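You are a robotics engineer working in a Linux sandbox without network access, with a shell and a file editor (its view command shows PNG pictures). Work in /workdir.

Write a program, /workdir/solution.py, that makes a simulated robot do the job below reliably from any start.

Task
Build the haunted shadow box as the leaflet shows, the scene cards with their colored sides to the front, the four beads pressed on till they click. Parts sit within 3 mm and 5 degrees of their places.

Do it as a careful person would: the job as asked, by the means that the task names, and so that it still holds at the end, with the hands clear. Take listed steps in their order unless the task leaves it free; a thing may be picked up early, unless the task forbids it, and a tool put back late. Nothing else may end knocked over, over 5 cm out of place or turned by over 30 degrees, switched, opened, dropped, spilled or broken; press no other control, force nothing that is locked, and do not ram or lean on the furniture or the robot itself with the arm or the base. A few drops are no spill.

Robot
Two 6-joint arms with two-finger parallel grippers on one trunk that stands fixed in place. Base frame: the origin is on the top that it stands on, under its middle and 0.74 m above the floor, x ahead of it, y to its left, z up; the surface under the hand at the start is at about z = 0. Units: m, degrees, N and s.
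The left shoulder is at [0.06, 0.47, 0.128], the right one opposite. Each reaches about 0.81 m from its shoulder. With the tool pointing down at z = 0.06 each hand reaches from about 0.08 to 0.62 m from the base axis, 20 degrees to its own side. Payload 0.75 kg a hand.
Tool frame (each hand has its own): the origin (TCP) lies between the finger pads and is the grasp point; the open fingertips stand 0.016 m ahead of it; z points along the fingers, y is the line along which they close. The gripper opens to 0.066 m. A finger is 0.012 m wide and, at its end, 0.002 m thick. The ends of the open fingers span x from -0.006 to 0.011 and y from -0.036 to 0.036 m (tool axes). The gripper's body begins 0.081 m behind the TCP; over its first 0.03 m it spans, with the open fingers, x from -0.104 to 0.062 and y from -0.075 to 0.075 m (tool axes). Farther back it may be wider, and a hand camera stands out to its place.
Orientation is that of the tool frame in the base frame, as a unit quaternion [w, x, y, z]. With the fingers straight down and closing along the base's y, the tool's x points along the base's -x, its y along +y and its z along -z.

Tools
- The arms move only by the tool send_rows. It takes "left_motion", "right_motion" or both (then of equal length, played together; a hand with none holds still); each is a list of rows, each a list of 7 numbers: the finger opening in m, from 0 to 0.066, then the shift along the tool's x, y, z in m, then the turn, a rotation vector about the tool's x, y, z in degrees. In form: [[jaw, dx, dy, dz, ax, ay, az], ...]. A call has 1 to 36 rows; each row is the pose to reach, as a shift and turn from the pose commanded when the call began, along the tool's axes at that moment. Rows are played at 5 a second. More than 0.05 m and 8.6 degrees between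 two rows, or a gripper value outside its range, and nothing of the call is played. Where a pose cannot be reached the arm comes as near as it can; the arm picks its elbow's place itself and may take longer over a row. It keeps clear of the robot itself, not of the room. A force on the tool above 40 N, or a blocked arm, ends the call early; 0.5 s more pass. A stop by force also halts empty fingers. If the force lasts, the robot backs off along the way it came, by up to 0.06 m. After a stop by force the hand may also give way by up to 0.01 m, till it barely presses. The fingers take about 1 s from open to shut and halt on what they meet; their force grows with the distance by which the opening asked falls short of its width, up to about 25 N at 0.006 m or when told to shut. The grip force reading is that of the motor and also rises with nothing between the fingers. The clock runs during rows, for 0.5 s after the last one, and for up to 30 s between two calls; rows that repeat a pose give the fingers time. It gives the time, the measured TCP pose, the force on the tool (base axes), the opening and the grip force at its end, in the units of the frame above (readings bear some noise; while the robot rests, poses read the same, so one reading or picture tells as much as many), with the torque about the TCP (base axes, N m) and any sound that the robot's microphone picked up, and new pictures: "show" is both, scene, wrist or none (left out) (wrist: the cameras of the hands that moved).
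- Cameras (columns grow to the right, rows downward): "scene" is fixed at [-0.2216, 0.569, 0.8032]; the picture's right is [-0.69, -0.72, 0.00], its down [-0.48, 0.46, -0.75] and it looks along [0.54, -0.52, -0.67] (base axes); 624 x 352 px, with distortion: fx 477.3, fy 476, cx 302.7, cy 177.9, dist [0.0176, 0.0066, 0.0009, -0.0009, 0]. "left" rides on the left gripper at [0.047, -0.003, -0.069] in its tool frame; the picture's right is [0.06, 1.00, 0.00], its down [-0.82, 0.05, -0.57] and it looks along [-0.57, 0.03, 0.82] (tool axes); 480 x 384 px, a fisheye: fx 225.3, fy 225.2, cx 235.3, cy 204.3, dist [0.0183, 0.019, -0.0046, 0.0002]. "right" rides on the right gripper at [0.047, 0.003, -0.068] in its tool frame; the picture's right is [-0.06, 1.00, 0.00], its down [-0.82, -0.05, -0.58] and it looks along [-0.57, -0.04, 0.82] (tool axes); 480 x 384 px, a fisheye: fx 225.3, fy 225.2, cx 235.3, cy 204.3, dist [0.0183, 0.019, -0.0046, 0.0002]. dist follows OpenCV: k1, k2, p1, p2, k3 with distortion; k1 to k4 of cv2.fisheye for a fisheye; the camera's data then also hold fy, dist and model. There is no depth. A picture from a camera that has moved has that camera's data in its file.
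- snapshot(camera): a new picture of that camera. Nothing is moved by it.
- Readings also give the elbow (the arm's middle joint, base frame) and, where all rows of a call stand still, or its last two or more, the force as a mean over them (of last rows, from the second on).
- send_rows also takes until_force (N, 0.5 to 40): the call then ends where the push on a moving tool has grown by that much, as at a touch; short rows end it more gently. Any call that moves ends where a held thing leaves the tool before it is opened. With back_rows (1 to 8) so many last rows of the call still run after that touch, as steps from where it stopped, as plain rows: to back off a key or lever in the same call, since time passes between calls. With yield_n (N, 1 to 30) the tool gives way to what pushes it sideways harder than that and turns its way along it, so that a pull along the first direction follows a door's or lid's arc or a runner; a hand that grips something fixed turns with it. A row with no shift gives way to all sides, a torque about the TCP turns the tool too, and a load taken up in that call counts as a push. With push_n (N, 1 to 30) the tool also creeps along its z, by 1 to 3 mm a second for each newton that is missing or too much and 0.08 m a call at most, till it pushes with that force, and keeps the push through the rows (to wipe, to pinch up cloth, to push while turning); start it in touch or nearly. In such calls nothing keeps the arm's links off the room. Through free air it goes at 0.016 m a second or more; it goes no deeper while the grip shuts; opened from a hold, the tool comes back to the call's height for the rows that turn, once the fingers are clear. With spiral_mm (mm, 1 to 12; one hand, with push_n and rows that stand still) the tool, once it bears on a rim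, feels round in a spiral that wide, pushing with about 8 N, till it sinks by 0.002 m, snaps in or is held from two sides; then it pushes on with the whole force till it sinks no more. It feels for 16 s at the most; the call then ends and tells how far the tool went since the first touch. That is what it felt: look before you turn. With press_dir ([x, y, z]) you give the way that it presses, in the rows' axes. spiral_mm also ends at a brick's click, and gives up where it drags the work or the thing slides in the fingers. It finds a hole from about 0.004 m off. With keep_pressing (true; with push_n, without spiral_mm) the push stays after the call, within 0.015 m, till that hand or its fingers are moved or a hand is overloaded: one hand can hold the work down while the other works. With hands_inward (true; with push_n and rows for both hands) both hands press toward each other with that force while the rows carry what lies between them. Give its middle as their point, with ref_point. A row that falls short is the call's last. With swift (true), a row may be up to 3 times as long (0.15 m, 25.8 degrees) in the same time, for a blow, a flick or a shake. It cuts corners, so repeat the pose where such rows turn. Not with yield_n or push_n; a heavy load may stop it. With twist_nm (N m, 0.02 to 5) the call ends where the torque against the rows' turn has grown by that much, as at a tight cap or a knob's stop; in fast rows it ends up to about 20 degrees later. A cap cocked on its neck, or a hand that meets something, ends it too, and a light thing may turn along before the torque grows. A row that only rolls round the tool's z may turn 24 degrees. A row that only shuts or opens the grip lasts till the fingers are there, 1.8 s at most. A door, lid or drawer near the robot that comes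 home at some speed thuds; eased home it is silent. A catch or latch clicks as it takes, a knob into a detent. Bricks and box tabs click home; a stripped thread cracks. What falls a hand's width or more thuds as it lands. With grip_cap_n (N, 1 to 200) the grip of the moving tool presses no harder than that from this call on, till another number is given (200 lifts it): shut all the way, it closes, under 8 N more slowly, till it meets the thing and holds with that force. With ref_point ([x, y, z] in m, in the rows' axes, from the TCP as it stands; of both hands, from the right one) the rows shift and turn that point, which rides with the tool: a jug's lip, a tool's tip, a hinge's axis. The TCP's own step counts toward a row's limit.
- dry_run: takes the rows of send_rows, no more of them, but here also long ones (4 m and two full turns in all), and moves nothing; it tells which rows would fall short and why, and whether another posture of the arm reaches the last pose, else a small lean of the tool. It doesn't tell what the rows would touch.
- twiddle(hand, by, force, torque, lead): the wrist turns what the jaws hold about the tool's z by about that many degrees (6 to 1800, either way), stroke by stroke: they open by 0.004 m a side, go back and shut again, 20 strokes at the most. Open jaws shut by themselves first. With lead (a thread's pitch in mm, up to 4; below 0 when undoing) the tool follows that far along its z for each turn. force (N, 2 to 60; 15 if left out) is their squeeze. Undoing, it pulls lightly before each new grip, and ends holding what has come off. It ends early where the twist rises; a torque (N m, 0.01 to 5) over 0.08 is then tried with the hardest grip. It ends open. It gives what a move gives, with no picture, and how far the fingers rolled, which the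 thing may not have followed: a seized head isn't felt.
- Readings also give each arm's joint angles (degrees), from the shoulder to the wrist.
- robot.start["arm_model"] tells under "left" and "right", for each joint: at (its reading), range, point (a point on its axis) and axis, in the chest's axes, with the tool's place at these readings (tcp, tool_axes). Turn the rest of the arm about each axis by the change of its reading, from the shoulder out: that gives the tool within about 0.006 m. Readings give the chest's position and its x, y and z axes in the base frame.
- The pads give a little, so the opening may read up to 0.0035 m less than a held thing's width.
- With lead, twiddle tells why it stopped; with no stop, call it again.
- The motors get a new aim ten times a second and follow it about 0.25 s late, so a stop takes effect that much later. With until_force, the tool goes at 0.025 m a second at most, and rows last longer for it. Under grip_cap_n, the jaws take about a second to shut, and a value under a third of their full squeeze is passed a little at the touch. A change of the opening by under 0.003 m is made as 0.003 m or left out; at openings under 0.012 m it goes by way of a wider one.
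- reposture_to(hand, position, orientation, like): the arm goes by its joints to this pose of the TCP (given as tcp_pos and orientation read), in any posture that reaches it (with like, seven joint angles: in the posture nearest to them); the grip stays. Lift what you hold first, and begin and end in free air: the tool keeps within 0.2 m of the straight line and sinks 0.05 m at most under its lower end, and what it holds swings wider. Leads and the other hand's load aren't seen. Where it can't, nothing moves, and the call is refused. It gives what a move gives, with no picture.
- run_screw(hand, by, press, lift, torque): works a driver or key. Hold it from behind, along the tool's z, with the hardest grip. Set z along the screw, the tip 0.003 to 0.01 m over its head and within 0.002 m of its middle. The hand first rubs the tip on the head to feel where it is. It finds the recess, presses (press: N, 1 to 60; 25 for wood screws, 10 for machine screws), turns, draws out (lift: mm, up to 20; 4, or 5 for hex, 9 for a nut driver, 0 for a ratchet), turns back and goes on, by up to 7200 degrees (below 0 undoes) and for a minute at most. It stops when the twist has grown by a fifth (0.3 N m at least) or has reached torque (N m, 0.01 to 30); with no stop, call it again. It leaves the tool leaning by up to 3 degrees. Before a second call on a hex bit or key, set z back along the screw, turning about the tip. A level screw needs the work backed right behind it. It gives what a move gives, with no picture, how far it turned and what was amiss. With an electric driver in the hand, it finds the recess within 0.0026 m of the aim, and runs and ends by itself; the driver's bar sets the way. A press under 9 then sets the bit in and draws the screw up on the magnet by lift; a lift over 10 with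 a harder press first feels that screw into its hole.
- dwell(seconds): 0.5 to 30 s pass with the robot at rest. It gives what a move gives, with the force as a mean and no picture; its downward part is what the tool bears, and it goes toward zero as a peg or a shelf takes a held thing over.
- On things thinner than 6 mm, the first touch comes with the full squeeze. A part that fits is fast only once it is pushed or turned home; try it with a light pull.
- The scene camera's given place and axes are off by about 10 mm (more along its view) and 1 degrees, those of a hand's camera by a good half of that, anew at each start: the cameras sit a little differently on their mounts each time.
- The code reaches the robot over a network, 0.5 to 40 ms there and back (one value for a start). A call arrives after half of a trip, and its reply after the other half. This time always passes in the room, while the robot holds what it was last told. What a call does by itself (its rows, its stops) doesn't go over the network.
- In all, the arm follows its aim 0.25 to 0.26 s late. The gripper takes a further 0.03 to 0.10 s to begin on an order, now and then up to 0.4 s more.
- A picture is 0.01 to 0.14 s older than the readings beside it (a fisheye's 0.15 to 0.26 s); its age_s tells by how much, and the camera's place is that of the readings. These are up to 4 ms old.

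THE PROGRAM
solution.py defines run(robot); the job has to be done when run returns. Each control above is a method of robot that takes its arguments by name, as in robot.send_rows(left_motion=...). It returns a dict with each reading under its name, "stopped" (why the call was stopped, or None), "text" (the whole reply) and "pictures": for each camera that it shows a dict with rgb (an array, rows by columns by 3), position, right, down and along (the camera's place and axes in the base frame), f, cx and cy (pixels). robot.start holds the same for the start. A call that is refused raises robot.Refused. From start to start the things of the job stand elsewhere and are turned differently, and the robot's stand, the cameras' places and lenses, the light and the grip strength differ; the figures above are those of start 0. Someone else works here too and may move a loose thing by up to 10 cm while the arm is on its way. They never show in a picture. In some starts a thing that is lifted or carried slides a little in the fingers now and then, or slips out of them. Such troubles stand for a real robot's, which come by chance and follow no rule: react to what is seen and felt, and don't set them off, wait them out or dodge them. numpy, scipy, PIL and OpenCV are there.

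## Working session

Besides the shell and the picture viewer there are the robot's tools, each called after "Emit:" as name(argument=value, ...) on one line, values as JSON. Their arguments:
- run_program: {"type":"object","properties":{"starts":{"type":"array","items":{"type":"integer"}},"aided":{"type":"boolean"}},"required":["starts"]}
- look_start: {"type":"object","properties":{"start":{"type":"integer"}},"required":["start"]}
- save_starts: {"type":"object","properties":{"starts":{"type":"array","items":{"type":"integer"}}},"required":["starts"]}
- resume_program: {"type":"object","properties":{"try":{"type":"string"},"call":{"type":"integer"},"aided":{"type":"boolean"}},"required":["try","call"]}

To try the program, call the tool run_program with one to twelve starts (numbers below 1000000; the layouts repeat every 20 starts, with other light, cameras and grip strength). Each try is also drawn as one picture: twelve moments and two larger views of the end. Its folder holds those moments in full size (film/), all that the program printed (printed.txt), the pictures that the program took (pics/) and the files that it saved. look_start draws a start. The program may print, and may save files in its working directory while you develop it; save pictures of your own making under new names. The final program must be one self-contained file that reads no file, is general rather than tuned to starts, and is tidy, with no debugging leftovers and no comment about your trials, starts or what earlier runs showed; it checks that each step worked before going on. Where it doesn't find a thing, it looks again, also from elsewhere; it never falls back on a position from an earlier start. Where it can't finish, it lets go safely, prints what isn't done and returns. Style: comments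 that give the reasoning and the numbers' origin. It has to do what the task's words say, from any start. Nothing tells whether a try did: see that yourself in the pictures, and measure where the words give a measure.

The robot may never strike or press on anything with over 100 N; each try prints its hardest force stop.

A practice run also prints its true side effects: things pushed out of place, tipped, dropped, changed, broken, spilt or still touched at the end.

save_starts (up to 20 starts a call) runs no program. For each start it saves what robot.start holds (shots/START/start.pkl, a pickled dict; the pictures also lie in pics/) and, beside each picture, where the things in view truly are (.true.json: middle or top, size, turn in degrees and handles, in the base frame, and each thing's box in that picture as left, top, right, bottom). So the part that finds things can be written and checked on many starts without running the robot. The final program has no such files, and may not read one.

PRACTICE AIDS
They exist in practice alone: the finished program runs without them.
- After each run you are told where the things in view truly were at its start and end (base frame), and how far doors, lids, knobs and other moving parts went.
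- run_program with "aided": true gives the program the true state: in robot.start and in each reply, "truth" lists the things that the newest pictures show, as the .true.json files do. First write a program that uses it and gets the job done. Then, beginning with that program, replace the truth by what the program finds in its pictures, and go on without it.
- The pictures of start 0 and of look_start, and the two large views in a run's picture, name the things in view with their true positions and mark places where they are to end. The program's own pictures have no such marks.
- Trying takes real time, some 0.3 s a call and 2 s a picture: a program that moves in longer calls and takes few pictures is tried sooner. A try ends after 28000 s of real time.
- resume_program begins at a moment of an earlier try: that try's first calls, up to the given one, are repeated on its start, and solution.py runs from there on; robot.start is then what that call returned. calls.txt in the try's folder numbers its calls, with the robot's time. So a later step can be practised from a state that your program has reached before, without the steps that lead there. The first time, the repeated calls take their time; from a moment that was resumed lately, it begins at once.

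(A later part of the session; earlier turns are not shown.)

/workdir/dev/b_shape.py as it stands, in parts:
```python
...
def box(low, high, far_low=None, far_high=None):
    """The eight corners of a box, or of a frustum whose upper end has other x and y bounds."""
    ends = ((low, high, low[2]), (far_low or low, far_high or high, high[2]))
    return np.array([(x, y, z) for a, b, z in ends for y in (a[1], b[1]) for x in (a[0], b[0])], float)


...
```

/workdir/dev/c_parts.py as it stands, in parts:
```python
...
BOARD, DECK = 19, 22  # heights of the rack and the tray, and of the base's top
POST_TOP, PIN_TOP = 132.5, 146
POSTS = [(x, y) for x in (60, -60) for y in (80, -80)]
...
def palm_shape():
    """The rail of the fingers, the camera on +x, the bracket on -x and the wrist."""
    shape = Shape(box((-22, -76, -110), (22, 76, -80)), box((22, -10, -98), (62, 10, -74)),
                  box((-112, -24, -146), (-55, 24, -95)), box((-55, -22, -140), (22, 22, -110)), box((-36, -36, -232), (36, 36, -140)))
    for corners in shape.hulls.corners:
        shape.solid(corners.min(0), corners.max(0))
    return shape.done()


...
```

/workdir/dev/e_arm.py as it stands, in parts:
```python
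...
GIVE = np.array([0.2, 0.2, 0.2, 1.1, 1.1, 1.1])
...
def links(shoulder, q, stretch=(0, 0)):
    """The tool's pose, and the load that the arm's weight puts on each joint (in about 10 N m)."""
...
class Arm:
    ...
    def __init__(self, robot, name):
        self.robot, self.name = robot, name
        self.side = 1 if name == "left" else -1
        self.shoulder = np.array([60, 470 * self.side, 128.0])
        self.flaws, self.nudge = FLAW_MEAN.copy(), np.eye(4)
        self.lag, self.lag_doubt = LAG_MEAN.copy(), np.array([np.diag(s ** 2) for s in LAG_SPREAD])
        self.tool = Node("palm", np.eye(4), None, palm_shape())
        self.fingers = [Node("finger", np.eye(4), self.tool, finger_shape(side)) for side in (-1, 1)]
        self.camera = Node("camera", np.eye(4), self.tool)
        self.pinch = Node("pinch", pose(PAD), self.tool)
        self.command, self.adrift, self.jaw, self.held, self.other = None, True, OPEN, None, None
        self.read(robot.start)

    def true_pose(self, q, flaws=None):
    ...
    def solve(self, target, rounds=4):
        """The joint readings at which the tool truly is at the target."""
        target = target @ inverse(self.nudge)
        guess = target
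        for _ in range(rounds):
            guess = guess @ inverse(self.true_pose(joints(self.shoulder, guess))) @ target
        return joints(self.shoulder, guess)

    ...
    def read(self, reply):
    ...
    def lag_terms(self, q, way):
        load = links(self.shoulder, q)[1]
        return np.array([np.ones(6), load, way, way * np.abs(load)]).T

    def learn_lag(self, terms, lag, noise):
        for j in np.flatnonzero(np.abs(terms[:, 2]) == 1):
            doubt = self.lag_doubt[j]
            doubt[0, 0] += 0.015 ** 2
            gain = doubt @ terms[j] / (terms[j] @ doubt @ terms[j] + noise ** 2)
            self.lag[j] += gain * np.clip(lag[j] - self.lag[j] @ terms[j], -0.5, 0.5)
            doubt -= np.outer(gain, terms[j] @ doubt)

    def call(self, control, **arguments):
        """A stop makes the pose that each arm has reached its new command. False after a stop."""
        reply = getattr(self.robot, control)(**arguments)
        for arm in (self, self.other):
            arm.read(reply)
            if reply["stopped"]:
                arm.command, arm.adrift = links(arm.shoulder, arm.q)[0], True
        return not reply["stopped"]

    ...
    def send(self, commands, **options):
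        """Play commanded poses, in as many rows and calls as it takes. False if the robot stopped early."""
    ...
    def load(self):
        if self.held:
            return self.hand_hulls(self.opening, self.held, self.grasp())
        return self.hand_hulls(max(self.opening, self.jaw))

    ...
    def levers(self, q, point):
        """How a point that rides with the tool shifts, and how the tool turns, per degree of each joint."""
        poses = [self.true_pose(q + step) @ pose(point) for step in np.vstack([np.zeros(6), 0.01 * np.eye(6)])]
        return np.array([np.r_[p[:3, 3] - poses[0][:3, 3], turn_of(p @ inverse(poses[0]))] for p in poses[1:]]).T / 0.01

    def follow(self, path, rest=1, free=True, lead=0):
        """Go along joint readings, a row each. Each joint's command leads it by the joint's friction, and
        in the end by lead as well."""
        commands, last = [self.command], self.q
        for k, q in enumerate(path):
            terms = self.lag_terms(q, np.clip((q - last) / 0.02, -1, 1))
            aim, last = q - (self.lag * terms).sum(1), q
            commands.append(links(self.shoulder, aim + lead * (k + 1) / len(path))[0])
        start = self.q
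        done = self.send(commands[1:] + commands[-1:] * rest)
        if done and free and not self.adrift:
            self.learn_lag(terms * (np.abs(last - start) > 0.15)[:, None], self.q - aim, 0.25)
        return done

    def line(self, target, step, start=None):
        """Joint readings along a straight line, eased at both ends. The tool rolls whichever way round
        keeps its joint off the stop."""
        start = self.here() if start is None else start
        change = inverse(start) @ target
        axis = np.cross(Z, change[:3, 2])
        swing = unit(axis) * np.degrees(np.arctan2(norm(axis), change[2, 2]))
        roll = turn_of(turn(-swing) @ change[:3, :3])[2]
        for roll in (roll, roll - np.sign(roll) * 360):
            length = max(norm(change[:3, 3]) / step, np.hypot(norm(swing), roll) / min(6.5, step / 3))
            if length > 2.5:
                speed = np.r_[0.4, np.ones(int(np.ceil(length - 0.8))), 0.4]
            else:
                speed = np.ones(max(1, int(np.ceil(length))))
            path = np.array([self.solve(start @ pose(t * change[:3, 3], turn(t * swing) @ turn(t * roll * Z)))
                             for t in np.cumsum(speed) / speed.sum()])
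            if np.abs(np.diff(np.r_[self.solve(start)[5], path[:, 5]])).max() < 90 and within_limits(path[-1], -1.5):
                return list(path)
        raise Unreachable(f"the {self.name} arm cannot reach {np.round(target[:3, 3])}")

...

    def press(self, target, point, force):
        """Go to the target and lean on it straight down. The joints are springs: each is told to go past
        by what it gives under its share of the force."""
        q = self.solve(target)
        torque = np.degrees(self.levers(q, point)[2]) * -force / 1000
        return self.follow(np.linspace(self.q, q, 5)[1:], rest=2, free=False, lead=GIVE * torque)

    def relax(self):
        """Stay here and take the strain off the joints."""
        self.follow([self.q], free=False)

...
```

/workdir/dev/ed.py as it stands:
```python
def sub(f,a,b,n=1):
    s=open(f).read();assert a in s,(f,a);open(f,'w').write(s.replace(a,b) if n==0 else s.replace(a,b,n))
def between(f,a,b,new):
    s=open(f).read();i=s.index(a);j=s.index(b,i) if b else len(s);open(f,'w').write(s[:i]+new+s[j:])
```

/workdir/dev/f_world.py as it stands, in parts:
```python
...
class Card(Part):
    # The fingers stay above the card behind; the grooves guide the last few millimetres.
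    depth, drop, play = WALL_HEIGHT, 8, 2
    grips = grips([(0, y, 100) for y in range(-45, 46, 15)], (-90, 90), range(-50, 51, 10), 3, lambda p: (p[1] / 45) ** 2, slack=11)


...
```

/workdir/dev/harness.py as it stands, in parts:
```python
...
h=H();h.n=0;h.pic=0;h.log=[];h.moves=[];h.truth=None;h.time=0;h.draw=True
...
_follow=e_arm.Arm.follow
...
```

```bash
cd /workdir; cat dev/harness.py solution.py dev/ed.py dev/t_sheet.py dev/t_zoom.py dev/t_plan.py; sed -n 1,68p dev/devv.py
```

```text
"""practice only: logs calls, pictures and fits"""
import sys,pickle,time,os,copy
import numpy as np,cv2
import d_vision,e_arm,f_world,devv
from a_geom import *
np.set_printoptions(precision=2,suppress=True,linewidth=220)
class H: pass
h=H();h.n=0;h.pic=0;h.log=[];h.moves=[];h.truth=None;h.time=0;h.draw=True
class Robot:
    def __init__(s,r): s._r=r;s.start=r.start;s.Refused=r.Refused
    def __getattr__(s,k):
        f=getattr(s._r,k)
        def g(**kw):
            o=f(**kw);h.n+=1;h.time=o.get('time',h.time)
            if o.get('truth'): h.truth=o['truth']
            if o.get('stopped') or 'short' in o['text'] or o.get('sound'): print(f'  [{h.n}] {k}:',o.get('stopped'),'|',' '.join(l for l in o['text'].split('\n') if not l.startswith(('left_','right_','chest','time')))[:500],o.get('sound',''))
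            if k=='snapshot':
                p=dict(o['pictures'][kw['camera']]);p['hand']=kw['camera'];p['truth']=o.get('truth');p['call']=h.n;o['pictures'][kw['camera']]=p;h.log.append(p);p['i']=len(h.log)-1
            return o
        return g
def start(robot,n0=0):
    sys.stdout=open('dbg.txt','w',buffering=1);os.makedirs('fit',exist_ok=True);h.n=n0
    return Robot(robot)
_view=e_arm.Arm.view
def view(s,picture=None):
    v=_view(s,picture)
    if picture is None:
        p=h.log[-1];p['q']=s.q.copy();p['opening']=s.opening;v.p=p
    return v
e_arm.Arm.view=view
_follow=e_arm.Arm.follow
def follow(s,path,rest=1,free=True,lead=0):
    q0=s.q.copy();c0=s.command.copy();r=_follow(s,path,rest,free,lead)
    prev=path[-2] if len(path)>1 else q0
    h.moves.append(dict(n=h.n,hand=s.name,q0=q0,goal=path[-1],way=np.clip((path[-1]-prev)/.02,-1,1),cmd=e_arm.joints(s.shoulder,s.command),c0=c0,c1=s.command.copy(),q=s.q.copy(),free=free,rows=len(path),force=s.reply[s.name+'_ft_force'],held=s.held.name if s.held else None))
    e=s.true_pose(s.q)[:3,3]-s.true_pose(path[-1])[:3,3]
    print(f'  [{h.n}] t={h.time} {s.name} rows {len(path)} at',s.here()[:3,3].round(1),'err',e,'rot',round(norm(turn_of(inverse(s.true_pose(s.q))@s.true_pose(path[-1]))),2),'F',np.array(s.reply[s.name+'_ft_force']),'jaw',round(s.opening,1),'' if free else 'contact')
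    return r
e_arm.Arm.follow=follow
_commit=f_world.World.commit
def commit(w,fit):
    d=fit.drift().reshape(-1,6);_commit(w,fit)
    print(f'  [{h.n}] fit pics',[v.p['i'] for v in fit.views],' '.join(f'{n.name}:{fit.support(n)[0]:.2f}/{fit.support(n)[1]}' for n in fit.targets if fit.support(n)[1]))
    for n,x in zip(fit.free,d):
        if np.abs(x).max()>.25: print('      ',n.name,x,'+-',fit.doubt(n))
    for v in fit.views: note(w,v,fit)
f_world.World.commit=commit
def note(w,v,fit=None):
    v.p['cam']=v.camera.world();v.p['poses']=[(n.name,n.world()) for n in w.scene];v.p['mount']=v.camera.local.copy()
    if fit is not None and h.draw: cv2.imwrite(f'fit/{v.p["i"]:03d}_{v.p["hand"]}.jpg',devv.draw(fit,v)[::-1,::-1,::-1],[1,88])
def finish():
    pickle.dump(h.log,open('log.pkl','wb'));pickle.dump(h.moves,open('moves.pkl','wb'));print('calls',h.n,'pics',len(h.log),'time',h.time,'cpu',time.process_time())
def save(w,name):
    S=dict(n=h.n,doubt=w.doubt,room=w.room.corners,boards=[b.local for b in w.boards],
      parts=[(w.boards.index(p.parent) if p.parent in w.boards else None,p.local) for p in w.parts],
      arms=[{**{k:getattr(a,k) for k in ('flaws','nudge','lag','lag_doubt','command','adrift','jaw')},'cam':a.camera.local} for a in w.arms])
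    pickle.dump(S,open(f'cp_{name}.pkl','wb'));print('checkpoint',name,'call',h.n)
def load(w,path):
    S=pickle.load(open(path,'rb'));h.n=S['n'];w.doubt=S['doubt'];w.room=f_world.Hulls(S['room'])
    for b,l in zip(w.boards,S['boards']): b.local=l
    for p,(k,l) in zip(w.parts,S['parts']): p.parent=None if k is None else w.boards[k];p.local=l
    for a,d in zip(w.arms,S['arms']):
        a.camera.local=d.pop('cam')
        for k,v in d.items(): setattr(a,k,v)
        a.read(a.reply)
import sys; sys.path.insert(0,'/workdir/dev')
import harness,traceback,pickle,os
from h_job import *
RESUME=None
def run(robot):
    robot=harness.start(robot)
    try: job(robot)
    except Exception: traceback.print_exc(file=sys.stdout)
    harness.finish()
def job(robot):
    J=Job(robot);w=J.world
    if RESUME: harness.load(w,RESUME)
    else: J.survey()
    for k,part in enumerate(w.parts):
        if part.parent is w.base: continue
        harness.save(w,k);print('=====',part.name)
        arm=J.fetch(part);angle,viewers=J.bring(arm);tip=apply(inverse(arm.grasp()),part.tip)
        if isinstance(part,Bead):
            arm.settle(J.aim(arm,angle,(part.depth+3)*Z),tip,within=.5,tries=6);print('hover',J.offset(part,angle))
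            arm.move(J.aim(arm,angle,(part.depth-5)*Z),step=2,free=False);print('probe',J.offset(part,angle))
            J.check_hold(arm,viewers);print('seen',J.offset(part,angle))
            for F in (4,10,16,22,28):
                arm.press(J.aim(arm,angle,0*Z),tip,F);print('press',F,J.offset(part,angle),arm.reply[arm.name+'_ft_force'],arm.reply['text'].split('chest axes')[-1][50:])
                if 'click' in arm.reply['text']: break
        else:
            J.insert(arm,angle,viewers)
            arm.move(J.aim(arm,angle,(part.drop-1)*Z),step=5,free=False);print('down',J.offset(part,angle))
        J.check_hold(arm,viewers);print('seen',J.offset(part,angle))
        J.release(arm);part.local=part.seat.copy()
        w.locate(w.views(*viewers),w.base,loose={part:[1,1,3,1,1,1]});print('end',J.offset(part))
def sub(f,a,b,n=1):
    s=open(f).read();assert a in s,(f,a);open(f,'w').write(s.replace(a,b) if n==0 else s.replace(a,b,n))
def between(f,a,b,new):
    s=open(f).read();i=s.index(a);j=s.index(b,i) if b else len(s);open(f,'w').write(s[:i]+new+s[j:])
import sys,pickle,lib,numpy as np,cv2
L=pickle.load(open(sys.argv[1]+'/log.pkl','rb'));idx=eval(sys.argv[2]);cols=int(sys.argv[3]);sc=float(sys.argv[4]) if len(sys.argv)>4 else 1
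ims=[]
for i in idx:
    im=np.ascontiguousarray(L[i]['rgb'][::-1,::-1]);im=cv2.resize(im,None,fx=sc,fy=sc,interpolation=cv2.INTER_CUBIC);cv2.putText(im,f"{i} {L[i]['hand']}",(5,20),0,.6,(255,255,0),2);ims.append(im)
while len(ims)%cols: ims.append(ims[0]*0)
cv2.imwrite('/workdir/v/a.png',np.vstack([np.hstack(ims[i:i+cols]) for i in range(0,len(ims),cols)])[:,:,::-1]);print(len(L))
import sys,pickle,numpy as np,cv2
L=pickle.load(open(sys.argv[1]+'/log.pkl','rb'));items=eval(sys.argv[2]);cols=int(sys.argv[3])
ims=[]
for i,x,y,r in items:
    im=np.ascontiguousarray(L[i]['rgb'][::-1,::-1]);s=300/r
    im=cv2.warpAffine(im,np.array([[s,0,300-s*x],[0,s,300-s*y]]),(600,600),flags=cv2.INTER_CUBIC);im=np.clip((im/255.)**.8*290,0,255).astype(np.uint8);cv2.putText(im,f"{i} {L[i]['hand']}",(5,20),0,.6,(255,255,0),2);ims.append(im)
while len(ims)%cols: ims.append(ims[0]*0)
cv2.imwrite('/workdir/v/a.png',np.vstack([np.hstack(ims[i:i+cols]) for i in range(0,len(ims),cols)])[:,:,::-1])
import pickle,time,sys,json,glob
from g_plan import *
np.set_printoptions(precision=1,suppress=True,linewidth=200)
class Fake: pass
def world(s):
    r=Fake();r.start=pickle.load(open(f'../shots/{s}/start.pkl','rb'));w=World(r)
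    for a in w.arms:
        p=r.start['pictures'][a.name];a.camera.local=inverse(links(a.shoulder,a.q)[0])@pose(1000*np.array(p['position']),Rotation.from_matrix(np.array([p['right'],p['down'],p['along']],float).T).as_matrix())
    T=json.load(open(glob.glob(f'../shots/{s}/**/*scene.true.json',recursive=True)[0]))['things']
    g=lambda n:[pose([t['centre'][0]*1000,t['centre'][1]*1000,0],turn(Z*(t['yaw']+90))) for t in T if n in t['name']][0]
    w.base.local=g('base');w.rack.local=g('purple')@pose((0,35,0));w.tray.local=g('roof')@pose((-51,-34,0))
    w.room=Hulls.join([room_hulls(),leaflet_hulls(w.rack.local[0,3]+150)])
    return w
def show(g):
    if g is None: return None
    R=g.tool[:3,:3];return f'pad{apply(g.tool,PAD)} z{R[:,2]*10} x{R[:,0]*10}'
if __name__=='__main__':
  for s in eval(sys.argv[1]):
    w=world(s);P=Planner(w);print('start',s,twist_of(w.base.local)[[0,1,5]])
    for part in w.parts:
        t=time.time();c,arm,g,how=P.first_grip(part)
        if len(sys.argv)>2 or c>9 : print(f'  {part.name:12s} {how} {c:5.1f}',arm and arm.name,show(g),f'{time.time()-t:.1f}s')
        part.parent,part.local=w.base,part.seat.copy()
import pickle,time
from d_vision import *
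import lib
np.set_printoptions(precision=2,suppress=True,linewidth=170)
def mm(M): M=M.copy();M[:3,3]*=1000;return M
def draw(fit,view,s=2,extra=()):
    im=cv2.resize(np.clip(view.rgb*200,0,255).astype(np.uint8),None,fx=s,fy=s,interpolation=cv2.INTER_CUBIC)
    m=cv2.resize(view.open,None,fx=s,fy=s)<0.5;im[m,2]=np.clip(im[m,2]+40.,0,255)
    for o in fit.outlines:
        if o.view is not view: continue
        _,px,n=o.place();g=o.good() if hasattr(o,'miss') else np.ones(len(px),bool)
        for p,k in zip(px,g): cv2.circle(im,tuple(np.round(((p+.5)*s-.5)*16).astype(int)),int(8*s**.7),(0,255,0) if k else (255,0,0),-1,cv2.LINE_AA,4)
    return im
def ba(fits,build,g,names,free_extra=None,iters=4,verbose=True):
    """adjust geometry g[names]; build(g) must (re)assign shapes of nodes"""
    for it in range(iters):
        build(g);n=len(names);H=np.eye(n)/3**2;b=np.zeros(n);tot=[]
        for f in fits: f.run((2,1.5) if it else (3,2,1.5))
        D=[[] for f in fits];base=[[o.residual()[1].copy() for o in f.outlines] for f in fits]
        for k in names:
            g2=dict(g);g2[k]+=1e-4;build(g2)
            for f,d,b0 in zip(fits,D,base): d.append(np.concatenate([(m0-o.residual()[1])/1e-4 for o,m0 in zip(f.outlines,b0)]))
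        build(g)
        for f,d in zip(fits,D):
            J,r=map(np.concatenate,zip(*[f.rows(o) for o in f.outlines]));w=np.concatenate([o.merit for o in f.outlines])/(1+(r/.4)**2)/.49
            G=np.array(d).T;A=np.linalg.inv(J.T@(J*w[:,None])+f.stiffness);B=G.T@(J*w[:,None])
            H+=G.T@(G*w[:,None])-B@A@B.T;b+=G.T@(r*w)-B@A@(J.T@(r*w)-f.stiffness@f.drift());tot.append(r[w>.2])
        C=np.linalg.inv(H);x=C@b
        for k,v in zip(names,x): g[k]+=v*(1.4 if it<iters-1 else 1)
    build(g)
    if verbose: print('rms',np.concatenate(tot).std().round(3),' '.join(f'{k}={g[k]:.2f}±{s:.2f}' for k,s in zip(names,np.sqrt(np.diag(C)))))
    return g
FINGER=np.array([(8.25,0,16.7),(-1.55,0,16.7),(8.25,2,16.7),(-1.55,2,16.7),(-27.7,7.2,-55),(21.5,31.1,-50),(-27.7,33,-55),(28,9,-55),(28,34,-57),(19,4.5,-35)])
def mkview(p,mount=None):
    """view with free camera node; fingers masked"""
    h=p['hand'];r=p['read'];tool=Node('tool',mm(lib.meas(r,h)));m0=inverse(tool.local)@mm(lib.camT(p))
    cam=Node('cam',m0 if mount is None else mount,tool);v=View(p,cam);v.tool=tool;v.p=p;v.q=lib.qest(r,h);v.read=tool.local.copy()
    return v
def finger_shape(s):
    sh=Shape();m=np.array([1,s,1])
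    A,B,C,D,E=[np.array(v)*m for v in ((8.25,0,16.69),(-1.55,0,16.69),(-27.65,7.21,-55),(21.51,31.14,-50),(8.25,1.94,16.69))]
    sh.edge(A,B,-s*Y,Z,'black',2.2)
    sh.edge(B,B+.85*(C-B),-s*Y,-X+.3*Z,'black',4.2)
    sh.edge(E,E+.7*(D-E),X+.3*Z,s*Y-.3*X,'black',3.3)
    sh.mark([3],[s*2],[10,0,-10],X-s*Y,'black')
    return sh.done()
FS={s:finger_shape(s) for s in (-1,1)}
def fit_mount(pics):
    v=mkview(pics[0]);m0=v.camera.local.copy();cam=Node('cam',m0.copy())
    class MF(Fit):
        def look(s): s.outlines=[Outline(v,n,[]) for v,ns in s.pairs for n in ns]
    m=MF([],[],{cam:[6,6,6,.5,.5,.5]},[])
    m.pairs=[(View(p,cam),[Node('f',pose([0,s*p['read'][p['hand']+'_opening']*500,0]),None,FS[s]) for s in (-1,1)]) for p in pics]
    cam.local=candidates([m.pairs[0][0]],m.pairs[0][1],cam,[4,4,4,.5,.5,.5],[])[0]
    m.run();return cam.local
def mask(v,margin=2):
    o=v.p['read'][v.p['hand']+'_opening']*500
    for s in (-1,1): v.cover(apply(v.tool.world(),(FINGER+[0,o,0])*[1,s,1]),margin)
    return v
def truth(p,name,k=0):
    t=[t for t in p['truth'] if name in t['name']][k];return pose([t['centre'][0]*1000,t['centre'][1]*1000,0],turn(Z*(t['yaw']+90)))
def locate(v,targets,scene,spread=(12,12,12,3,3,3),keep=3,extra={}):
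    """move the tool node of the view"""
    f=Fit([v],targets,{v.tool:spread,**extra},scene);best=None;s0=f.state()
    for c in candidates([v],targets,v.tool,spread,scene,keep=keep):
        f.restore(s0);v.tool.local=c;f.run();sc=f.support()[1]
        if best is None or sc>best[0]:best=(sc,f.state())
    f.restore(best[1]);f.run((2,1.5));return f
```

View /workdir/start0/pics/000_scene.png

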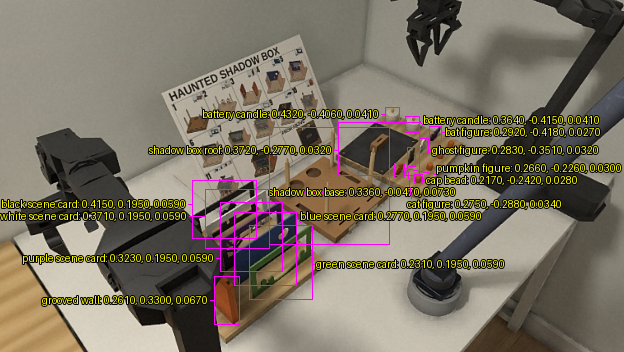

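```bash
cd /workdir; ls runs/013_start1 runs/013_start1/film; grep -v "^  \[\|^      " runs/013_start1/dbg.txt | head -120; python3 - <<'E'
import json,glob
T=json.load(open(glob.glob('shots/0/**/*scene.true.json',recursive=True)[0]))
print(T.keys())
for t in T['things'][:30]: print({k:v for k,v in t.items() if k!='box'})
E
```

```text
runs/013_start1:
calls.txt
cp_0.pkl
cp_1.pkl
cp_10.pkl
cp_11.pkl
cp_12.pkl
cp_13.pkl
cp_14.pkl
cp_15.pkl
cp_16.pkl
cp_17.pkl
cp_2.pkl
cp_3.pkl
cp_4.pkl
cp_5.pkl
cp_6.pkl
cp_7.pkl
cp_8.pkl
cp_9.pkl
dbg.txt
film
film.png
fit
log.pkl
moves.pkl
pics
printed.txt
solution.py

runs/013_start1/film:
00_0s.png
01_43s.png
02_72s.png
03_112s.png
04_162s.png
05_208s.png
06_293s.png
07_372s.png
08_511s.png
09_706s.png
10_784s.png
11_874s.png
checkpoint 0 call 26
===== candle
grip candle 34.0 36 24.0
hover [ 0.43  0.08 18.39 -0.23  0.07 -0.13]
probe [ 0.42  0.24  7.44 -0.22  0.21 -0.23]
seen [ 0.35  0.5   7.22 -0.29  0.33 -0.23]
down [ 0.2   0.04  3.57  0.09 -0.18 -0.07]
seen [ 0.32  0.32  3.65  0.08 -0.18 -0.1 ]
end [ 0.96  1.07  0.07 -0.85  0.54  0.  ]
checkpoint 1 call 56
===== candle
grip candle 34.0 36 24.2
hover [ 0.38  0.16 19.13 -0.2  -0.31 -0.15]
probe [ 1.06 -0.39  7.68 -0.27 -0.39 -0.01]
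seen [ 1.06 -0.53  7.58 -0.22 -0.06 -0.02]
down [ 0.38 -0.14  3.77 -0.11 -0.01 -0.01]
seen [ 0.07  0.07  4.13 -0.12  0.38 -0.04]
end [-0.38 -0.3  -0.05  0.32 -0.11  0.  ]
checkpoint 2 call 80
===== wall
grip wall 13.2 14 23.5
grip wall 13.2 14 24.4
hover [-0.34 -1.26 17.84 -0.43 -0.07  0.1 ]
probe [-1.74 -1.95 13.96 -0.86  0.54  0.26]
hover [ 0.75  1.27 16.12  0.21 -0.29  0.05]
probe [ 0.69  0.26  7.3   0.42 -0.34  0.16]
seen [ 0.6   0.41  7.05  0.5  -0.38  0.08]
down [-0.95  0.04  0.21  0.16  0.24  0.1 ]
seen [-0.36 -0.14 -0.1   0.13  0.01  0.09]
end [-0.15  0.04  0.14 -0.24 -0.08 -0.03]
checkpoint 3 call 131
===== wall
grip wall 13.2 14 23.7
hover [ 0.54  0.79 17.97  0.1   0.14  0.01]
probe [0.37 0.71 9.47 0.1  0.14 0.13]
seen [0.49 0.34 9.1  0.   0.13 0.11]
down [ 0.61  0.1   0.32 -0.03  0.09  0.13]
seen [ 0.5   0.18  0.63 -0.05  0.09  0.13]
end [-0.06 -0.59  0.05 -0.22  0.09  0.09]
checkpoint 4 call 162
===== blue card
grip blue card 1.9 3 24.1
hover [ -0.08   0.05 115.48  -0.03  -0.21  -0.14]
probe [  0.51   0.37 103.45   0.02  -0.2    0.05]
seen [  0.41   0.43 103.29   0.02  -0.19   0.03]
down [0.3  0.47 7.75 0.17 0.04 0.22]
seen [0.15 0.57 7.18 0.2  0.09 0.11]
end [ 0.06  0.   -0.25  0.08  0.11  0.34]
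checkpoint 5 call 189
===== purple card
grip purple card 1.9 3 23.8
grip purple card 1.9 3 24.0
hover [ -0.67   0.07 114.03  -0.19   0.26  -0.01]
probe [  0.08   0.55 104.99   0.     0.     0.21]
seen [  0.12   0.37 105.13   0.    -0.05   0.16]
down [-0.8  -0.15  6.59 -0.15  0.13  0.16]
seen [-0.49  0.33  7.25  0.03  0.    0.15]
end [-0.15 -0.04  0.66 -0.07 -0.    0.2 ]
checkpoint 6 call 223
===== black card
grip black card 1.9 3 24.2
grip black card 1.9 3 24.4
hover [  0.8   -0.12 114.87   0.05   0.08   0.02]
probe [  0.71  -0.05 103.76   0.06  -0.     0.03]
seen [  0.27   0.05 103.73   0.09   0.11   0.17]
down [ 0.55 -0.46  5.87 -0.18 -0.01 -0.15]
seen [ 0.13 -0.41  6.47 -0.14  0.13  0.  ]
end [ 0.39  0.12  0.63 -0.02  0.02  0.15]
checkpoint 7 call 256
===== green card
grip green card 1.9 3 23.7
hover [ -0.08  -0.11 115.    -0.04   0.06  -0.01]
probe [  0.14   0.24 104.34  -0.     0.01   0.14]
seen [ -0.06   0.2  103.88  -0.07   0.07   0.14]
down [ 0.23  0.6   6.5   0.11 -0.14 -0.  ]
seen [ 0.34  0.17  6.9  -0.19 -0.13 -0.17]
end [-0.5   0.53  0.39 -0.08  0.23 -0.15]
checkpoint 8 call 283
===== white card
grip white card 1.9 3 24.5
hover [  0.76  -0.41 114.29  -0.15  -0.13   0.04]
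probe [ -0.11   0.15 104.69  -0.44  -0.33  -0.07]
seen [ -0.23   0.01 104.64  -0.41  -0.25  -0.08]
down [-1.37 -0.82  6.35 -0.23  0.14 -0.03]
seen [-0.63 -1.63  7.11 -0.66  0.17 -0.  ]
end [-0.42  0.01  0.45  0.17  0.07 -0.  ]
checkpoint 9 call 311
===== roof
grip roof 19.400000000000002 20 23.5
hover [ 0.41  0.63 17.56 -0.05 -0.06  0.03]
probe [ 0.41  0.17  6.02 -0.09 -0.04 -0.08]
seen [ 0.38  0.1   6.01 -0.06 -0.05 -0.11]
down [ 0.23  0.42  0.8   0.19 -0.16 -0.16]
seen [ 0.33  0.57  0.89  0.17 -0.13 -0.13]
end [ 0.13  0.38 -0.24 -0.06  0.02 -0.04]
checkpoint 10 call 337
===== bead
grip bead 14.9 15.6 24.5
hover [-0.34  0.08 13.61 -0.03 -0.12 -0.28]
probe [ 0.05 -0.05  3.98 -0.07 -0.23 -0.16]
seen [-0.07 -0.29  3.76 -0.02 -0.22 -0.15]
press 4 [-0.38 -0.28  1.42 -0.38 -0.05  0.06] [3.5, 5.8, 5.5] 0.0, 1.0]]
press 10 [-0.3  -0.22  1.19  0.22  0.01 -0.29] [-2.1, -4.7, 8.5] 0.0, 1.0]]
press 16 [-0.41  1.45 -0.3   0.29 -0.06  0.05] [6.8, 11.0, 10.9] 0.0, 1.0]]
press 22 [ 0.06  1.37 -1.12  0.79  0.04 -0.48] [-2.2, -5.3, 16.9] 0.0, 1.0]]
heard: snap
press 28 [ 0.04  1.48 -1.22  0.33 -0.19  0.02] [7.5, 10.0, 17.0] 0.0, 1.0]]
seen [ 0.13  1.43 -1.35  0.25 -0.23  0.03]
end [-0.27 -0.06  0.8  -0.11 -0.01 -0.  ]
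checkpoint 11 call 366
===== bead
grip bead 15.100000000000001 15.6 23.8
hover [ 0.19 -0.04 13.84 -0.44  0.26 -0.04]
probe [-0.61  0.05  5.28 -0.35  0.19 -0.05]
seen [-0.49  0.06  5.23 -0.35  0.27 -0.04]
press 4 [-0.82  0.33  1.38  0.12  0.21 -0.09] [1.4, 1.0, 9.7] 0.0, 1.0]]
press 10 [-0.76  0.19  1.29 -0.03  0.23  0.18] [2.5, 2.5, 12.3] 0.0, 1.0]]
press 16 [ 0.59  0.26 -2.27  0.01 -0.26 -0.22] [2.3, 1.3, 12.4] 0.0, 1.0]]
press 22 [ 0.66  0.24 -2.19 -0.01 -0.42  0.14] [-1.4, -2.0, 4.7] 0.0, 1.0]]
press 28 [ 0.57  0.26 -2.27  0.02 -0.21 -0.17] [-0.1, -1.2, 12.7] 02, 0.0001, 1.0]]
dict_keys(['time_s', 'things'])
{'name': 'shadow box base', 'centre': [0.336, -0.047, 0.073], 'size': [0.2, 0.21, 0.146], 'yaw': -86.0, 'tilt': 0, 'foot_top_z': [0.0, 0.146]}
{'name': 'grooved wall', 'centre': [0.261, 0.33, 0.067], 'size': [0.014, 0.1, 0.124], 'yaw': -90.0, 'tilt': 0, 'foot_top_z': [0.006, 0.129]}
{'name': 'grooved wall', 'centre': [0.385, 0.33, 0.067], 'size': [0.014, 0.1, 0.124], 'yaw': -90.0, 'tilt': 0, 'foot_top_z': [0.006, 0.129]}
{'name': 'white scene card', 'centre': [0.371, 0.195, 0.059], 'size': [0.156, 0.003, 0.108], 'yaw': -90.0, 'tilt': 2, 'foot_top_z': [0.005, 0.113]}
{'name': 'green scene card', 'centre': [0.231, 0.195, 0.059], 'size': [0.156, 0.003, 0.108], 'yaw': -90.0, 'tilt': 0, 'foot_top_z': [0.005, 0.113]}
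{'name': 'black scene card', 'centre': [0.415, 0.195, 0.059], 'size': [0.156, 0.003, 0.108], 'yaw': -90.0, 'tilt': 0, 'foot_top_z': [0.005, 0.113]}
{'name': 'purple scene card', 'centre': [0.323, 0.195, 0.059], 'size': [0.156, 0.003, 0.108], 'yaw': -90.0, 'tilt': 0, 'foot_top_z': [0.005, 0.113]}
{'name': 'blue scene card', 'centre': [0.277, 0.195, 0.059], 'size': [0.156, 0.003, 0.108], 'yaw': -90.0, 'tilt': 0, 'foot_top_z': [0.005, 0.113]}
{'name': 'battery candle', 'centre': [0.364, -0.415, 0.041], 'size': [0.036, 0.036, 0.044], 'yaw': -82.0, 'tilt': 0, 'foot_top_z': [0.019, 0.063]}
{'name': 'battery candle', 'centre': [0.432, -0.406, 0.041], 'size': [0.036, 0.036, 0.044], 'yaw': -82.0, 'tilt': 0, 'foot_top_z': [0.019, 0.063]}
{'name': 'shadow box roof', 'centre': [0.372, -0.277, 0.032], 'size': [0.184, 0.14, 0.026], 'yaw': -82.0, 'tilt': 0, 'foot_top_z': [0.019, 0.045]}
{'name': 'ghost figure', 'centre': [0.283, -0.351, 0.032], 'size': [0.039, 0.004, 0.054], 'yaw': -82.0, 'tilt': 0, 'foot_top_z': [0.006, 0.059]}
{'name': 'pumpkin figure', 'centre': [0.266, -0.226, 0.03], 'size': [0.039, 0.004, 0.048], 'yaw': -82.0, 'tilt': 0, 'foot_top_z': [0.006, 0.054]}
{'name': 'cat figure', 'centre': [0.275, -0.288, 0.034], 'size': [0.03, 0.004, 0.058], 'yaw': -82.0, 'tilt': 0, 'foot_top_z': [0.006, 0.063]}
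{'name': 'bat figure', 'centre': [0.292, -0.418, 0.027], 'size': [0.058, 0.004, 0.042], 'yaw': -82.0, 'tilt': 0, 'foot_top_z': [0.006, 0.048]}
{'name': 'cap bead', 'centre': [0.217, -0.242, 0.028], 'size': [0.016, 0.016, 0.018], 'yaw': 98.0, 'tilt': 0, 'foot_top_z': [0.019, 0.038]}
```

View /workdir/runs/013_start1/film.png

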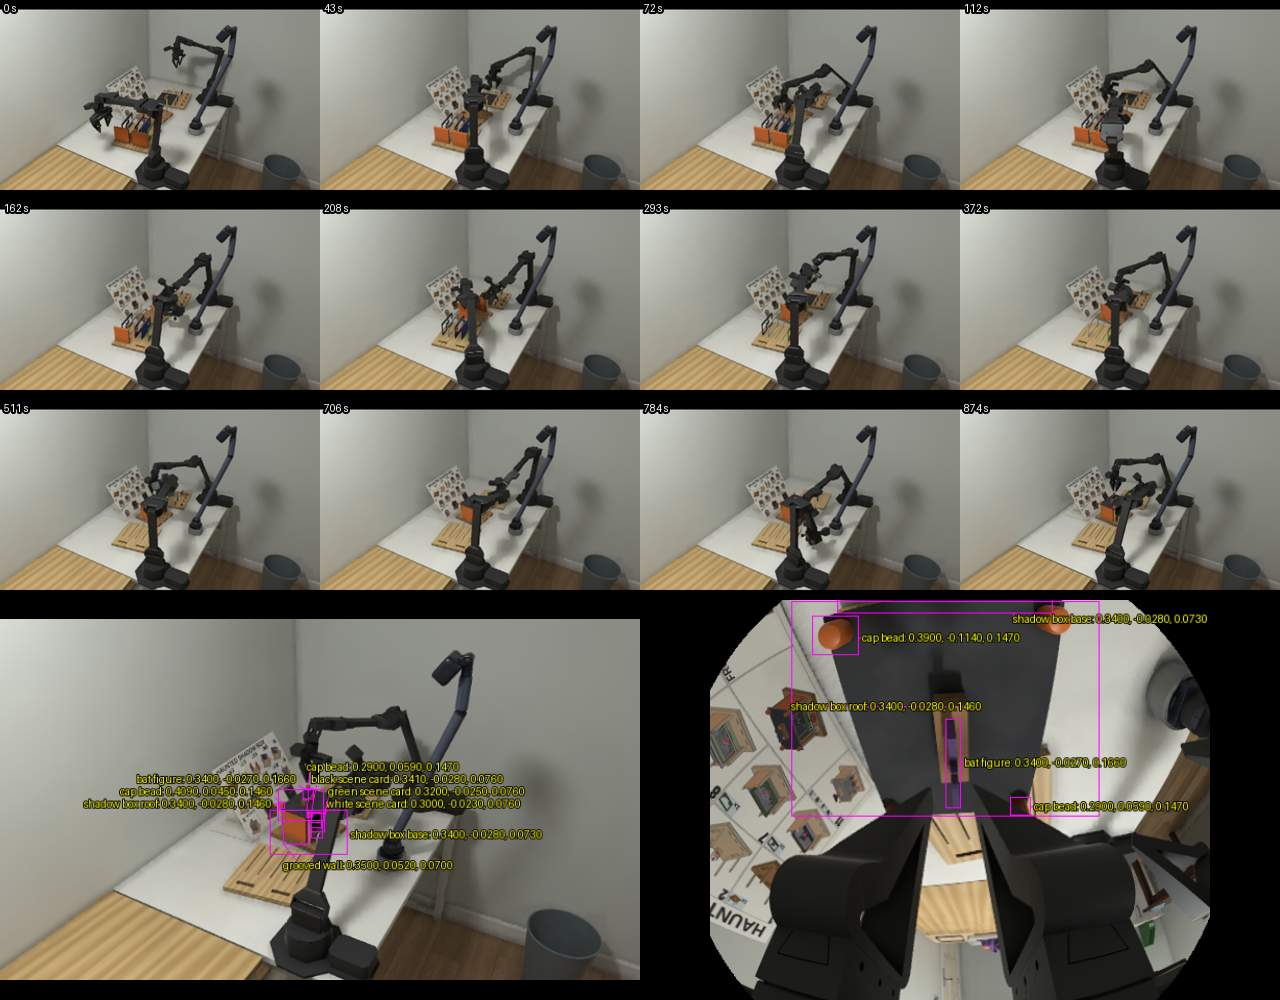

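```bash
cd /workdir; cat runs/013_start1/printed.txt | tail -30; grep -v "^  \[\|^      " runs/013_start1/dbg.txt | tail -50
```

```text
probe [-0.55 -0.23  4.36  0.09  0.06  0.04]
seen [-0.49 -0.37  4.2   0.05 -0.36  0.04]
press 4 [-0.8  -0.46  1.43  0.1   0.04 -0.  ] [0.5, 1.7, 8.6] 0.0, 1.0]]
press 10 [-0.92 -0.1   1.15  0.1   0.24  0.04] [0.7, 1.3, 11.6] 0.0, 1.0]]
press 16 [-0.37 -0.34 -3.14 -0.44 -0.2   0.04] [0.8, 2.5, 14.6] 0.0, 1.0]]
press 22 [-0.21 -0.34 -3.12 -0.24 -0.12  0.04] [2.4, 4.8, 10.5] 0.0, 1.0]]
press 28 [-0.1  -0.39 -3.13 -0.25 -0.2   0.05] [0.7, 1.5, 11.2] 0.0, 1.0]]
seen [-0.11 -0.45 -3.19 -0.42 -0.04  0.06]
end [-0.34  0.49  1.64 -0.22 -0.02 -0.  ]
checkpoint 14 call 460
===== pumpkin
grip pumpkin 37.8 39.4 24.3
hover [-0.06 -0.43 19.33 -0.26  0.49 -0.01]
probe [ 0.59  0.62 12.09  0.19  0.16 -0.03]
hover [ 0.08  0.22 16.71 -0.    0.14  0.21]
probe [-0.11  0.22  8.26  0.19  0.    0.33]
seen [-0.36  0.31  8.16  0.16  0.34  0.31]
down [-0.61  0.1   0.4   0.05  0.3   0.08]
seen [-0.58  0.23  0.46  0.08  0.62  0.07]
end [-0.32 -0.19  0.34  0.05 -0.11 -0.15]
checkpoint 15 call 500
===== ghost
grip ghost 38.1 39.4 23.5
hover [ 0.66  0.42 17.52  0.33  0.11 -0.17]
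probe [0.06 0.16 8.56 0.06 0.12 0.02]
seen [-0.02  0.09  8.35  0.14  0.21  0.05]
down [0.15 0.13 0.31 0.17 0.15 0.04]
seen [-0.16  0.11  0.13  0.2   0.22 -0.03]
end [-0.45  0.41 -0.01 -0.02  0.33  0.33]
checkpoint 16 call 531
===== cat
grip cat 18.9 19.2 24.0
hover [ 0.39 -1.09 19.67 -0.47 -0.05 -0.17]
probe [-0.05  0.13  8.97 -0.55  0.08 -0.09]
seen [-0.22  0.17  9.01 -0.57  0.3  -0.1 ]
down [ 0.2   0.1   0.7  -0.28  0.01  0.27]
seen [ 0.08 -0.03  0.71 -0.31  0.08  0.32]
end [-0.21 -0.03  1.23  0.01  0.16  0.32]
checkpoint 17 call 562
===== bat
grip bat 3.5 4 23.4
hover [-0.25  0.73 18.23  0.32  0.1   0.04]
probe [-0.51 -0.16 14.05  0.82 -0.13 -0.04]
hover [ 0.32 -0.04 16.7   0.02 -0.04  0.06]
probe [ 0.69  0.02  6.77 -0.02 -0.06  0.23]
seen [ 0.94  0.32  6.88 -0.16  0.08  0.26]
down [ 0.42 -0.21  0.58  0.   -0.02 -0.01]
seen [ 0.66 -0.12  0.57  0.07  0.14  0.15]
end [ 0.17  0.17  0.6  -0.17  0.05  0.11]
calls 602 pics 222 time 873.8 cpu 64.02455036
```

```bash
cd /workdir/dev && python3 - <<'E'
from ed import *
sub('c_parts.py','POST_TOP, PIN_TOP = 132.5, 146','POST_TOP, PIN_TOP = 133, 146')
sub('c_parts.py','''box((-22, -76, -110), (22, 76, -80)), box((22, -10, -98), (62, 10, -74)),
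                  box((-112, -24, -146), (-55, 24, -95)), box((-55, -22, -140), (22, 22, -110)), box((-36, -36, -232), (36, 36, -140)))''',
'''box((-24, -76, -110), (22, 76, -80)), box((22, -10, -98), (62, 10, -74)), box((-70, -28, -120), (-22, 28, -81)),
                  box((-112, -24, -146), (-55, 24, -95)), box((-55, -22, -140), (22, 22, -110)), box((-36, -36, -232), (36, 36, -140)))''')
sub('f_world.py','[(0, y, 100) for y in range(-45, 46, 15)]','[(0, y, 97) for y in range(-45, 46, 15)]')
between('e_arm.py','    def follow(self','    def line(self','''    def follow(self, path, rest=1, free=True):
        """Go along joint readings, a row each. Each joint's command leads it by the joint's friction."""
        commands, start, last = [self.command], self.q, self.q
        for q in path:
            terms = self.lag_terms(q, np.clip((q - last) / 0.02, -1, 1))
            aim, last = q - (self.lag * terms).sum(1), q
            commands.append(links(self.shoulder, aim)[0])
        done = self.send(commands[1:] + commands[-1:] * rest)
        if done and free and not self.adrift:
            self.learn_lag(terms * (np.abs(last - start) > 0.15)[:, None], self.q - aim, 0.25)
        return done

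''')
between('e_arm.py','    def press(self','    def relax(self','''    def press(self, target, point, force):
        """Go to the target and lean on it with a force at a point that rides with the tool. The joints are
        springs: each is told to go past by what it gives under its share of the force."""
        q = self.solve(target)
        torque = force @ np.degrees(self.levers(q, point)[:3]) / 1000
        return self.follow(np.linspace(self.q, q + GIVE * torque, 5)[1:], rest=2, free=False)

''')
sub('e_arm.py','''        reply = getattr(self.robot, control)(**arguments)
''','''        reply = getattr(self.robot, control)(**arguments)
        self.snaps += sum(line.startswith("heard") and "snap" in line for line in reply["text"].splitlines())
''')
sub('e_arm.py','''        self.read(robot.start)
''','''        self.snaps = 0
        self.read(robot.start)
''')
sub('harness.py','def follow(s,path,rest=1,free=True,lead=0):','def follow(s,path,rest=1,free=True):')
sub('harness.py','r=_follow(s,path,rest,free,lead)','r=_follow(s,path,rest,free)')
sub('harness.py',"or 'short' in o['text'] or","or 'short' in o['text'] or 'heard' in o['text'] or")
sub('harness.py',"print(f'  [{h.n}] {k}:'","print(f'[{h.n}] {k}:'")
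E
time python3 t_plan.py "range(20)" 2>&1 | tail -70
```

```text
  wall         1  10.1 left pad[-30.   0.  88.] z[ 2.6 -0.  -9.7] x[ 9.7 -0.   2.6] 2.1s
  pumpkin      2  18.6 right pad[ 0.  0. 14.] z[  0.   0. -10.] x[-0. 10.  0.] 1.5s
start 4 [382. -24.  11.]
  wall         1  10.1 left pad[-30.   0.  88.] z[ 2.6 -0.  -9.7] x[ 9.7 -0.   2.6] 1.6s
  purple card  0   inf None None 1.3s
  black card   0   inf None None 1.2s
  green card   1  13.3 left pad[ 0. 15. 97.] z[-0.  -5.  -8.7] x[-0.  -8.7  5. ] 7.4s
  white card   1  12.5 left pad[ 0. 15. 97.] z[-0.  -5.  -8.7] x[-0.  -8.7  5. ] 7.3s
start 5 [293. -34.   1.]
  wall         1  10.1 left pad[-30.   0.  88.] z[ 2.6 -0.  -9.7] x[ 9.7 -0.   2.6] 2.3s
  pumpkin      0  12.3 right pad[ 0.  0. 14.] z[ 4.1  0.  -9.1] x[-9.1  0.  -4.1] 0.6s
start 6 [296. -38.  -4.]
  wall         1  10.1 left pad[-30.   0.  88.] z[ 2.6 -0.  -9.7] x[ 9.7 -0.   2.6] 2.6s
  purple card  1  11.4 left pad[ 0. 15. 97.] z[-0.  -6.4 -7.7] x[-0.  -7.7  6.4] 6.1s
  pumpkin      2  18.5 right pad[ 0.  0. 14.] z[  0.   0. -10.] x[-0. 10.  0.] 1.4s
start 7 [289. -33.   3.]
  wall         1  10.1 left pad[-30.   0.  88.] z[ 2.6 -0.  -9.7] x[ 9.7 -0.   2.6] 2.2s
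start 8 [329. -36.   6.]
  wall         1  10.1 left pad[-30.   0.  88.] z[ 2.6 -0.  -9.7] x[ 9.7 -0.   2.6] 2.0s
  purple card  1  12.5 left pad[ 0. 15. 97.] z[-0.  -5.  -8.7] x[-0.  -8.7  5. ] 8.4s
  black card   1  11.8 left pad[ 0. 15. 97.] z[-0.  -6.4 -7.7] x[-0.  -7.7  6.4] 6.3s
start 9 [353. -37.   0.]
  wall         1  10.1 left pad[-30.   0.  88.] z[ 2.6 -0.  -9.7] x[ 9.7 -0.   2.6] 2.0s
  purple card  1  12.6 left pad[ 0. 15. 97.] z[-0.  -5.  -8.7] x[-0.  -8.7  5. ] 7.8s
  black card   1  12.4 left pad[ 0. 15. 97.] z[-0.  -5.  -8.7] x[-0.  -8.7  5. ] 7.6s
  green card   1  11.7 left pad[ 0. 15. 97.] z[-0.  -6.4 -7.7] x[-0.  -7.7  6.4] 7.1s
  white card   1  11.2 left pad[ 0. 15. 97.] z[-0.  -6.4 -7.7] x[-0.  -7.7  6.4] 7.1s
start 10 [332. -36.  11.]
  wall         1  10.1 left pad[-30.   0.  88.] z[ 2.6 -0.  -9.7] x[ 9.7 -0.   2.6] 1.9s
  purple card  1  12.7 left pad[ 0. 15. 97.] z[-0.  -5.  -8.7] x[-0.  -8.7  5. ] 7.3s
  black card   1  12.3 left pad[ 0. 15. 97.] z[-0.  -6.4 -7.7] x[-0.  -7.7  6.4] 6.9s
start 11 [315. -38.   9.]
  wall         1  10.1 left pad[-30.   0.  88.] z[ 2.6 -0.  -9.7] x[ 9.7 -0.   2.6] 1.8s
  purple card  1  12.4 left pad[ 0. 15. 97.] z[-0.  -5.  -8.7] x[-0.  -8.7  5. ] 7.1s
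  pumpkin      2  18.5 right pad[ 0.  0. 14.] z[  0.   0. -10.] x[-0. 10.  0.] 1.4s
start 12 [343. -45. -12.]
  wall         1  10.0 left pad[-30.   0.  88.] z[ 2.6 -0.  -9.7] x[ 9.7 -0.   2.6] 2.8s
  purple card  1  11.9 left pad[ 0. 15. 97.] z[-0.  -6.4 -7.7] x[-0.  -7.7  6.4] 6.9s
  black card   1  11.5 left pad[ 0. 15. 97.] z[-0.  -6.4 -7.7] x[-0.  -7.7  6.4] 5.7s
  green card   1  11.3 left pad[ 0. 15. 97.] z[-0.  -6.4 -7.7] x[-0.  -7.7  6.4] 6.9s
  white card   1  11.3 left pad[ 0. 30. 97.] z[-0.  -6.4 -7.7] x[-0.  -7.7  6.4] 6.6s
start 13 [287. -34.  -3.]
  wall         1  10.1 left pad[-30.   0.  88.] z[ 2.6 -0.  -9.7] x[ 9.7 -0.   2.6] 2.6s
  purple card  0  10.4 left pad[ 0. 45. 97.] z[-0.  -1.7 -9.8] x[-0.  -9.8  1.7] 2.9s
  pumpkin      2  18.6 right pad[ 0.  0. 14.] z[  0.   0. -10.] x[-0. 10.  0.] 1.4s
start 14 [310. -41.  13.]
  wall         1  10.1 left pad[-30.   0.  88.] z[ 2.6 -0.  -9.7] x[ 9.7 -0.   2.6] 1.8s
  purple card  1  12.2 left pad[ 0. 15. 97.] z[-0.  -6.4 -7.7] x[-0.  -7.7  6.4] 6.9s
start 15 [323. -19.   2.]
  wall         1  10.1 left pad[-30.   0.  88.] z[ 2.6 -0.  -9.7] x[ 9.7 -0.   2.6] 1.7s
  purple card  1  12.6 left pad[ 0. 15. 97.] z[-0.  -5.  -8.7] x[-0.  -8.7  5. ] 7.0s
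start 16 [310. -41.   1.]
  wall         1  10.1 left pad[-30.   0.  88.] z[ 2.6 -0.  -9.7] x[ 9.7 -0.   2.6] 2.2s
  purple card  1  11.6 left pad[ 0. 15. 97.] z[-0.  -6.4 -7.7] x[-0.  -7.7  6.4] 5.4s
  black card   1  11.2 left pad[ 0. 30. 97.] z[-0.  -6.4 -7.7] x[-0.  -7.7  6.4] 5.4s
  pumpkin      2  18.7 right pad[ 0.  0. 14.] z[-0.   2.6 -9.7] x[-0.   9.7  2.6] 0.9s
start 17 [333. -21.   6.]
  wall         1  10.1 left pad[-30.   0.  88.] z[ 2.6 -0.  -9.7] x[ 9.7 -0.   2.6] 1.8s
  purple card  1  12.9 left pad[ 0. 15. 97.] z[-0.  -5.  -8.7] x[-0.  -8.7  5. ] 7.1s
start 18 [370. -64.   4.]
  wall         1  10.0 left pad[-30.   0.  88.] z[ 2.6 -0.  -9.7] x[ 9.7 -0.   2.6] 1.8s
  purple card  1  12.6 left pad[ 0. 15. 97.] z[-0.  -5.  -8.7] x[-0.  -8.7  5. ] 7.1s
  black card   1  12.0 left pad[ 0. 15. 97.] z[-0.  -6.4 -7.7] x[-0.  -7.7  6.4] 6.8s
  green card   1  11.3 left pad[ 0. 15. 97.] z[-0.  -6.4 -7.7] x[-0.  -7.7  6.4] 6.8s
  white card   1  11.0 left pad[ 0. 30. 97.] z[-0.  -6.4 -7.7] x[-0.  -7.7  6.4] 5.5s
start 19 [297. -60.   2.]
  wall         1  10.1 left pad[-30.   0.  88.] z[ 2.6 -0.  -9.7] x[ 9.7 -0.   2.6] 2.2s
  purple card  1  11.0 left pad[ 0. 30. 97.] z[-0.  -6.4 -7.7] x[-0.  -7.7  6.4] 4.4s
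  black card   1  10.9 left pad[ 0. 30. 97.] z[-0.  -6.4 -7.7] x[-0.  -7.7  6.4] 4.2s
  green card   1  10.9 left pad[ 0. 30. 97.] z[-0.  -6.4 -7.7] x[-0.  -7.7  6.4] 5.3s
real	9m21.362s
user	9m1.261s
sys	0m0.439s
```

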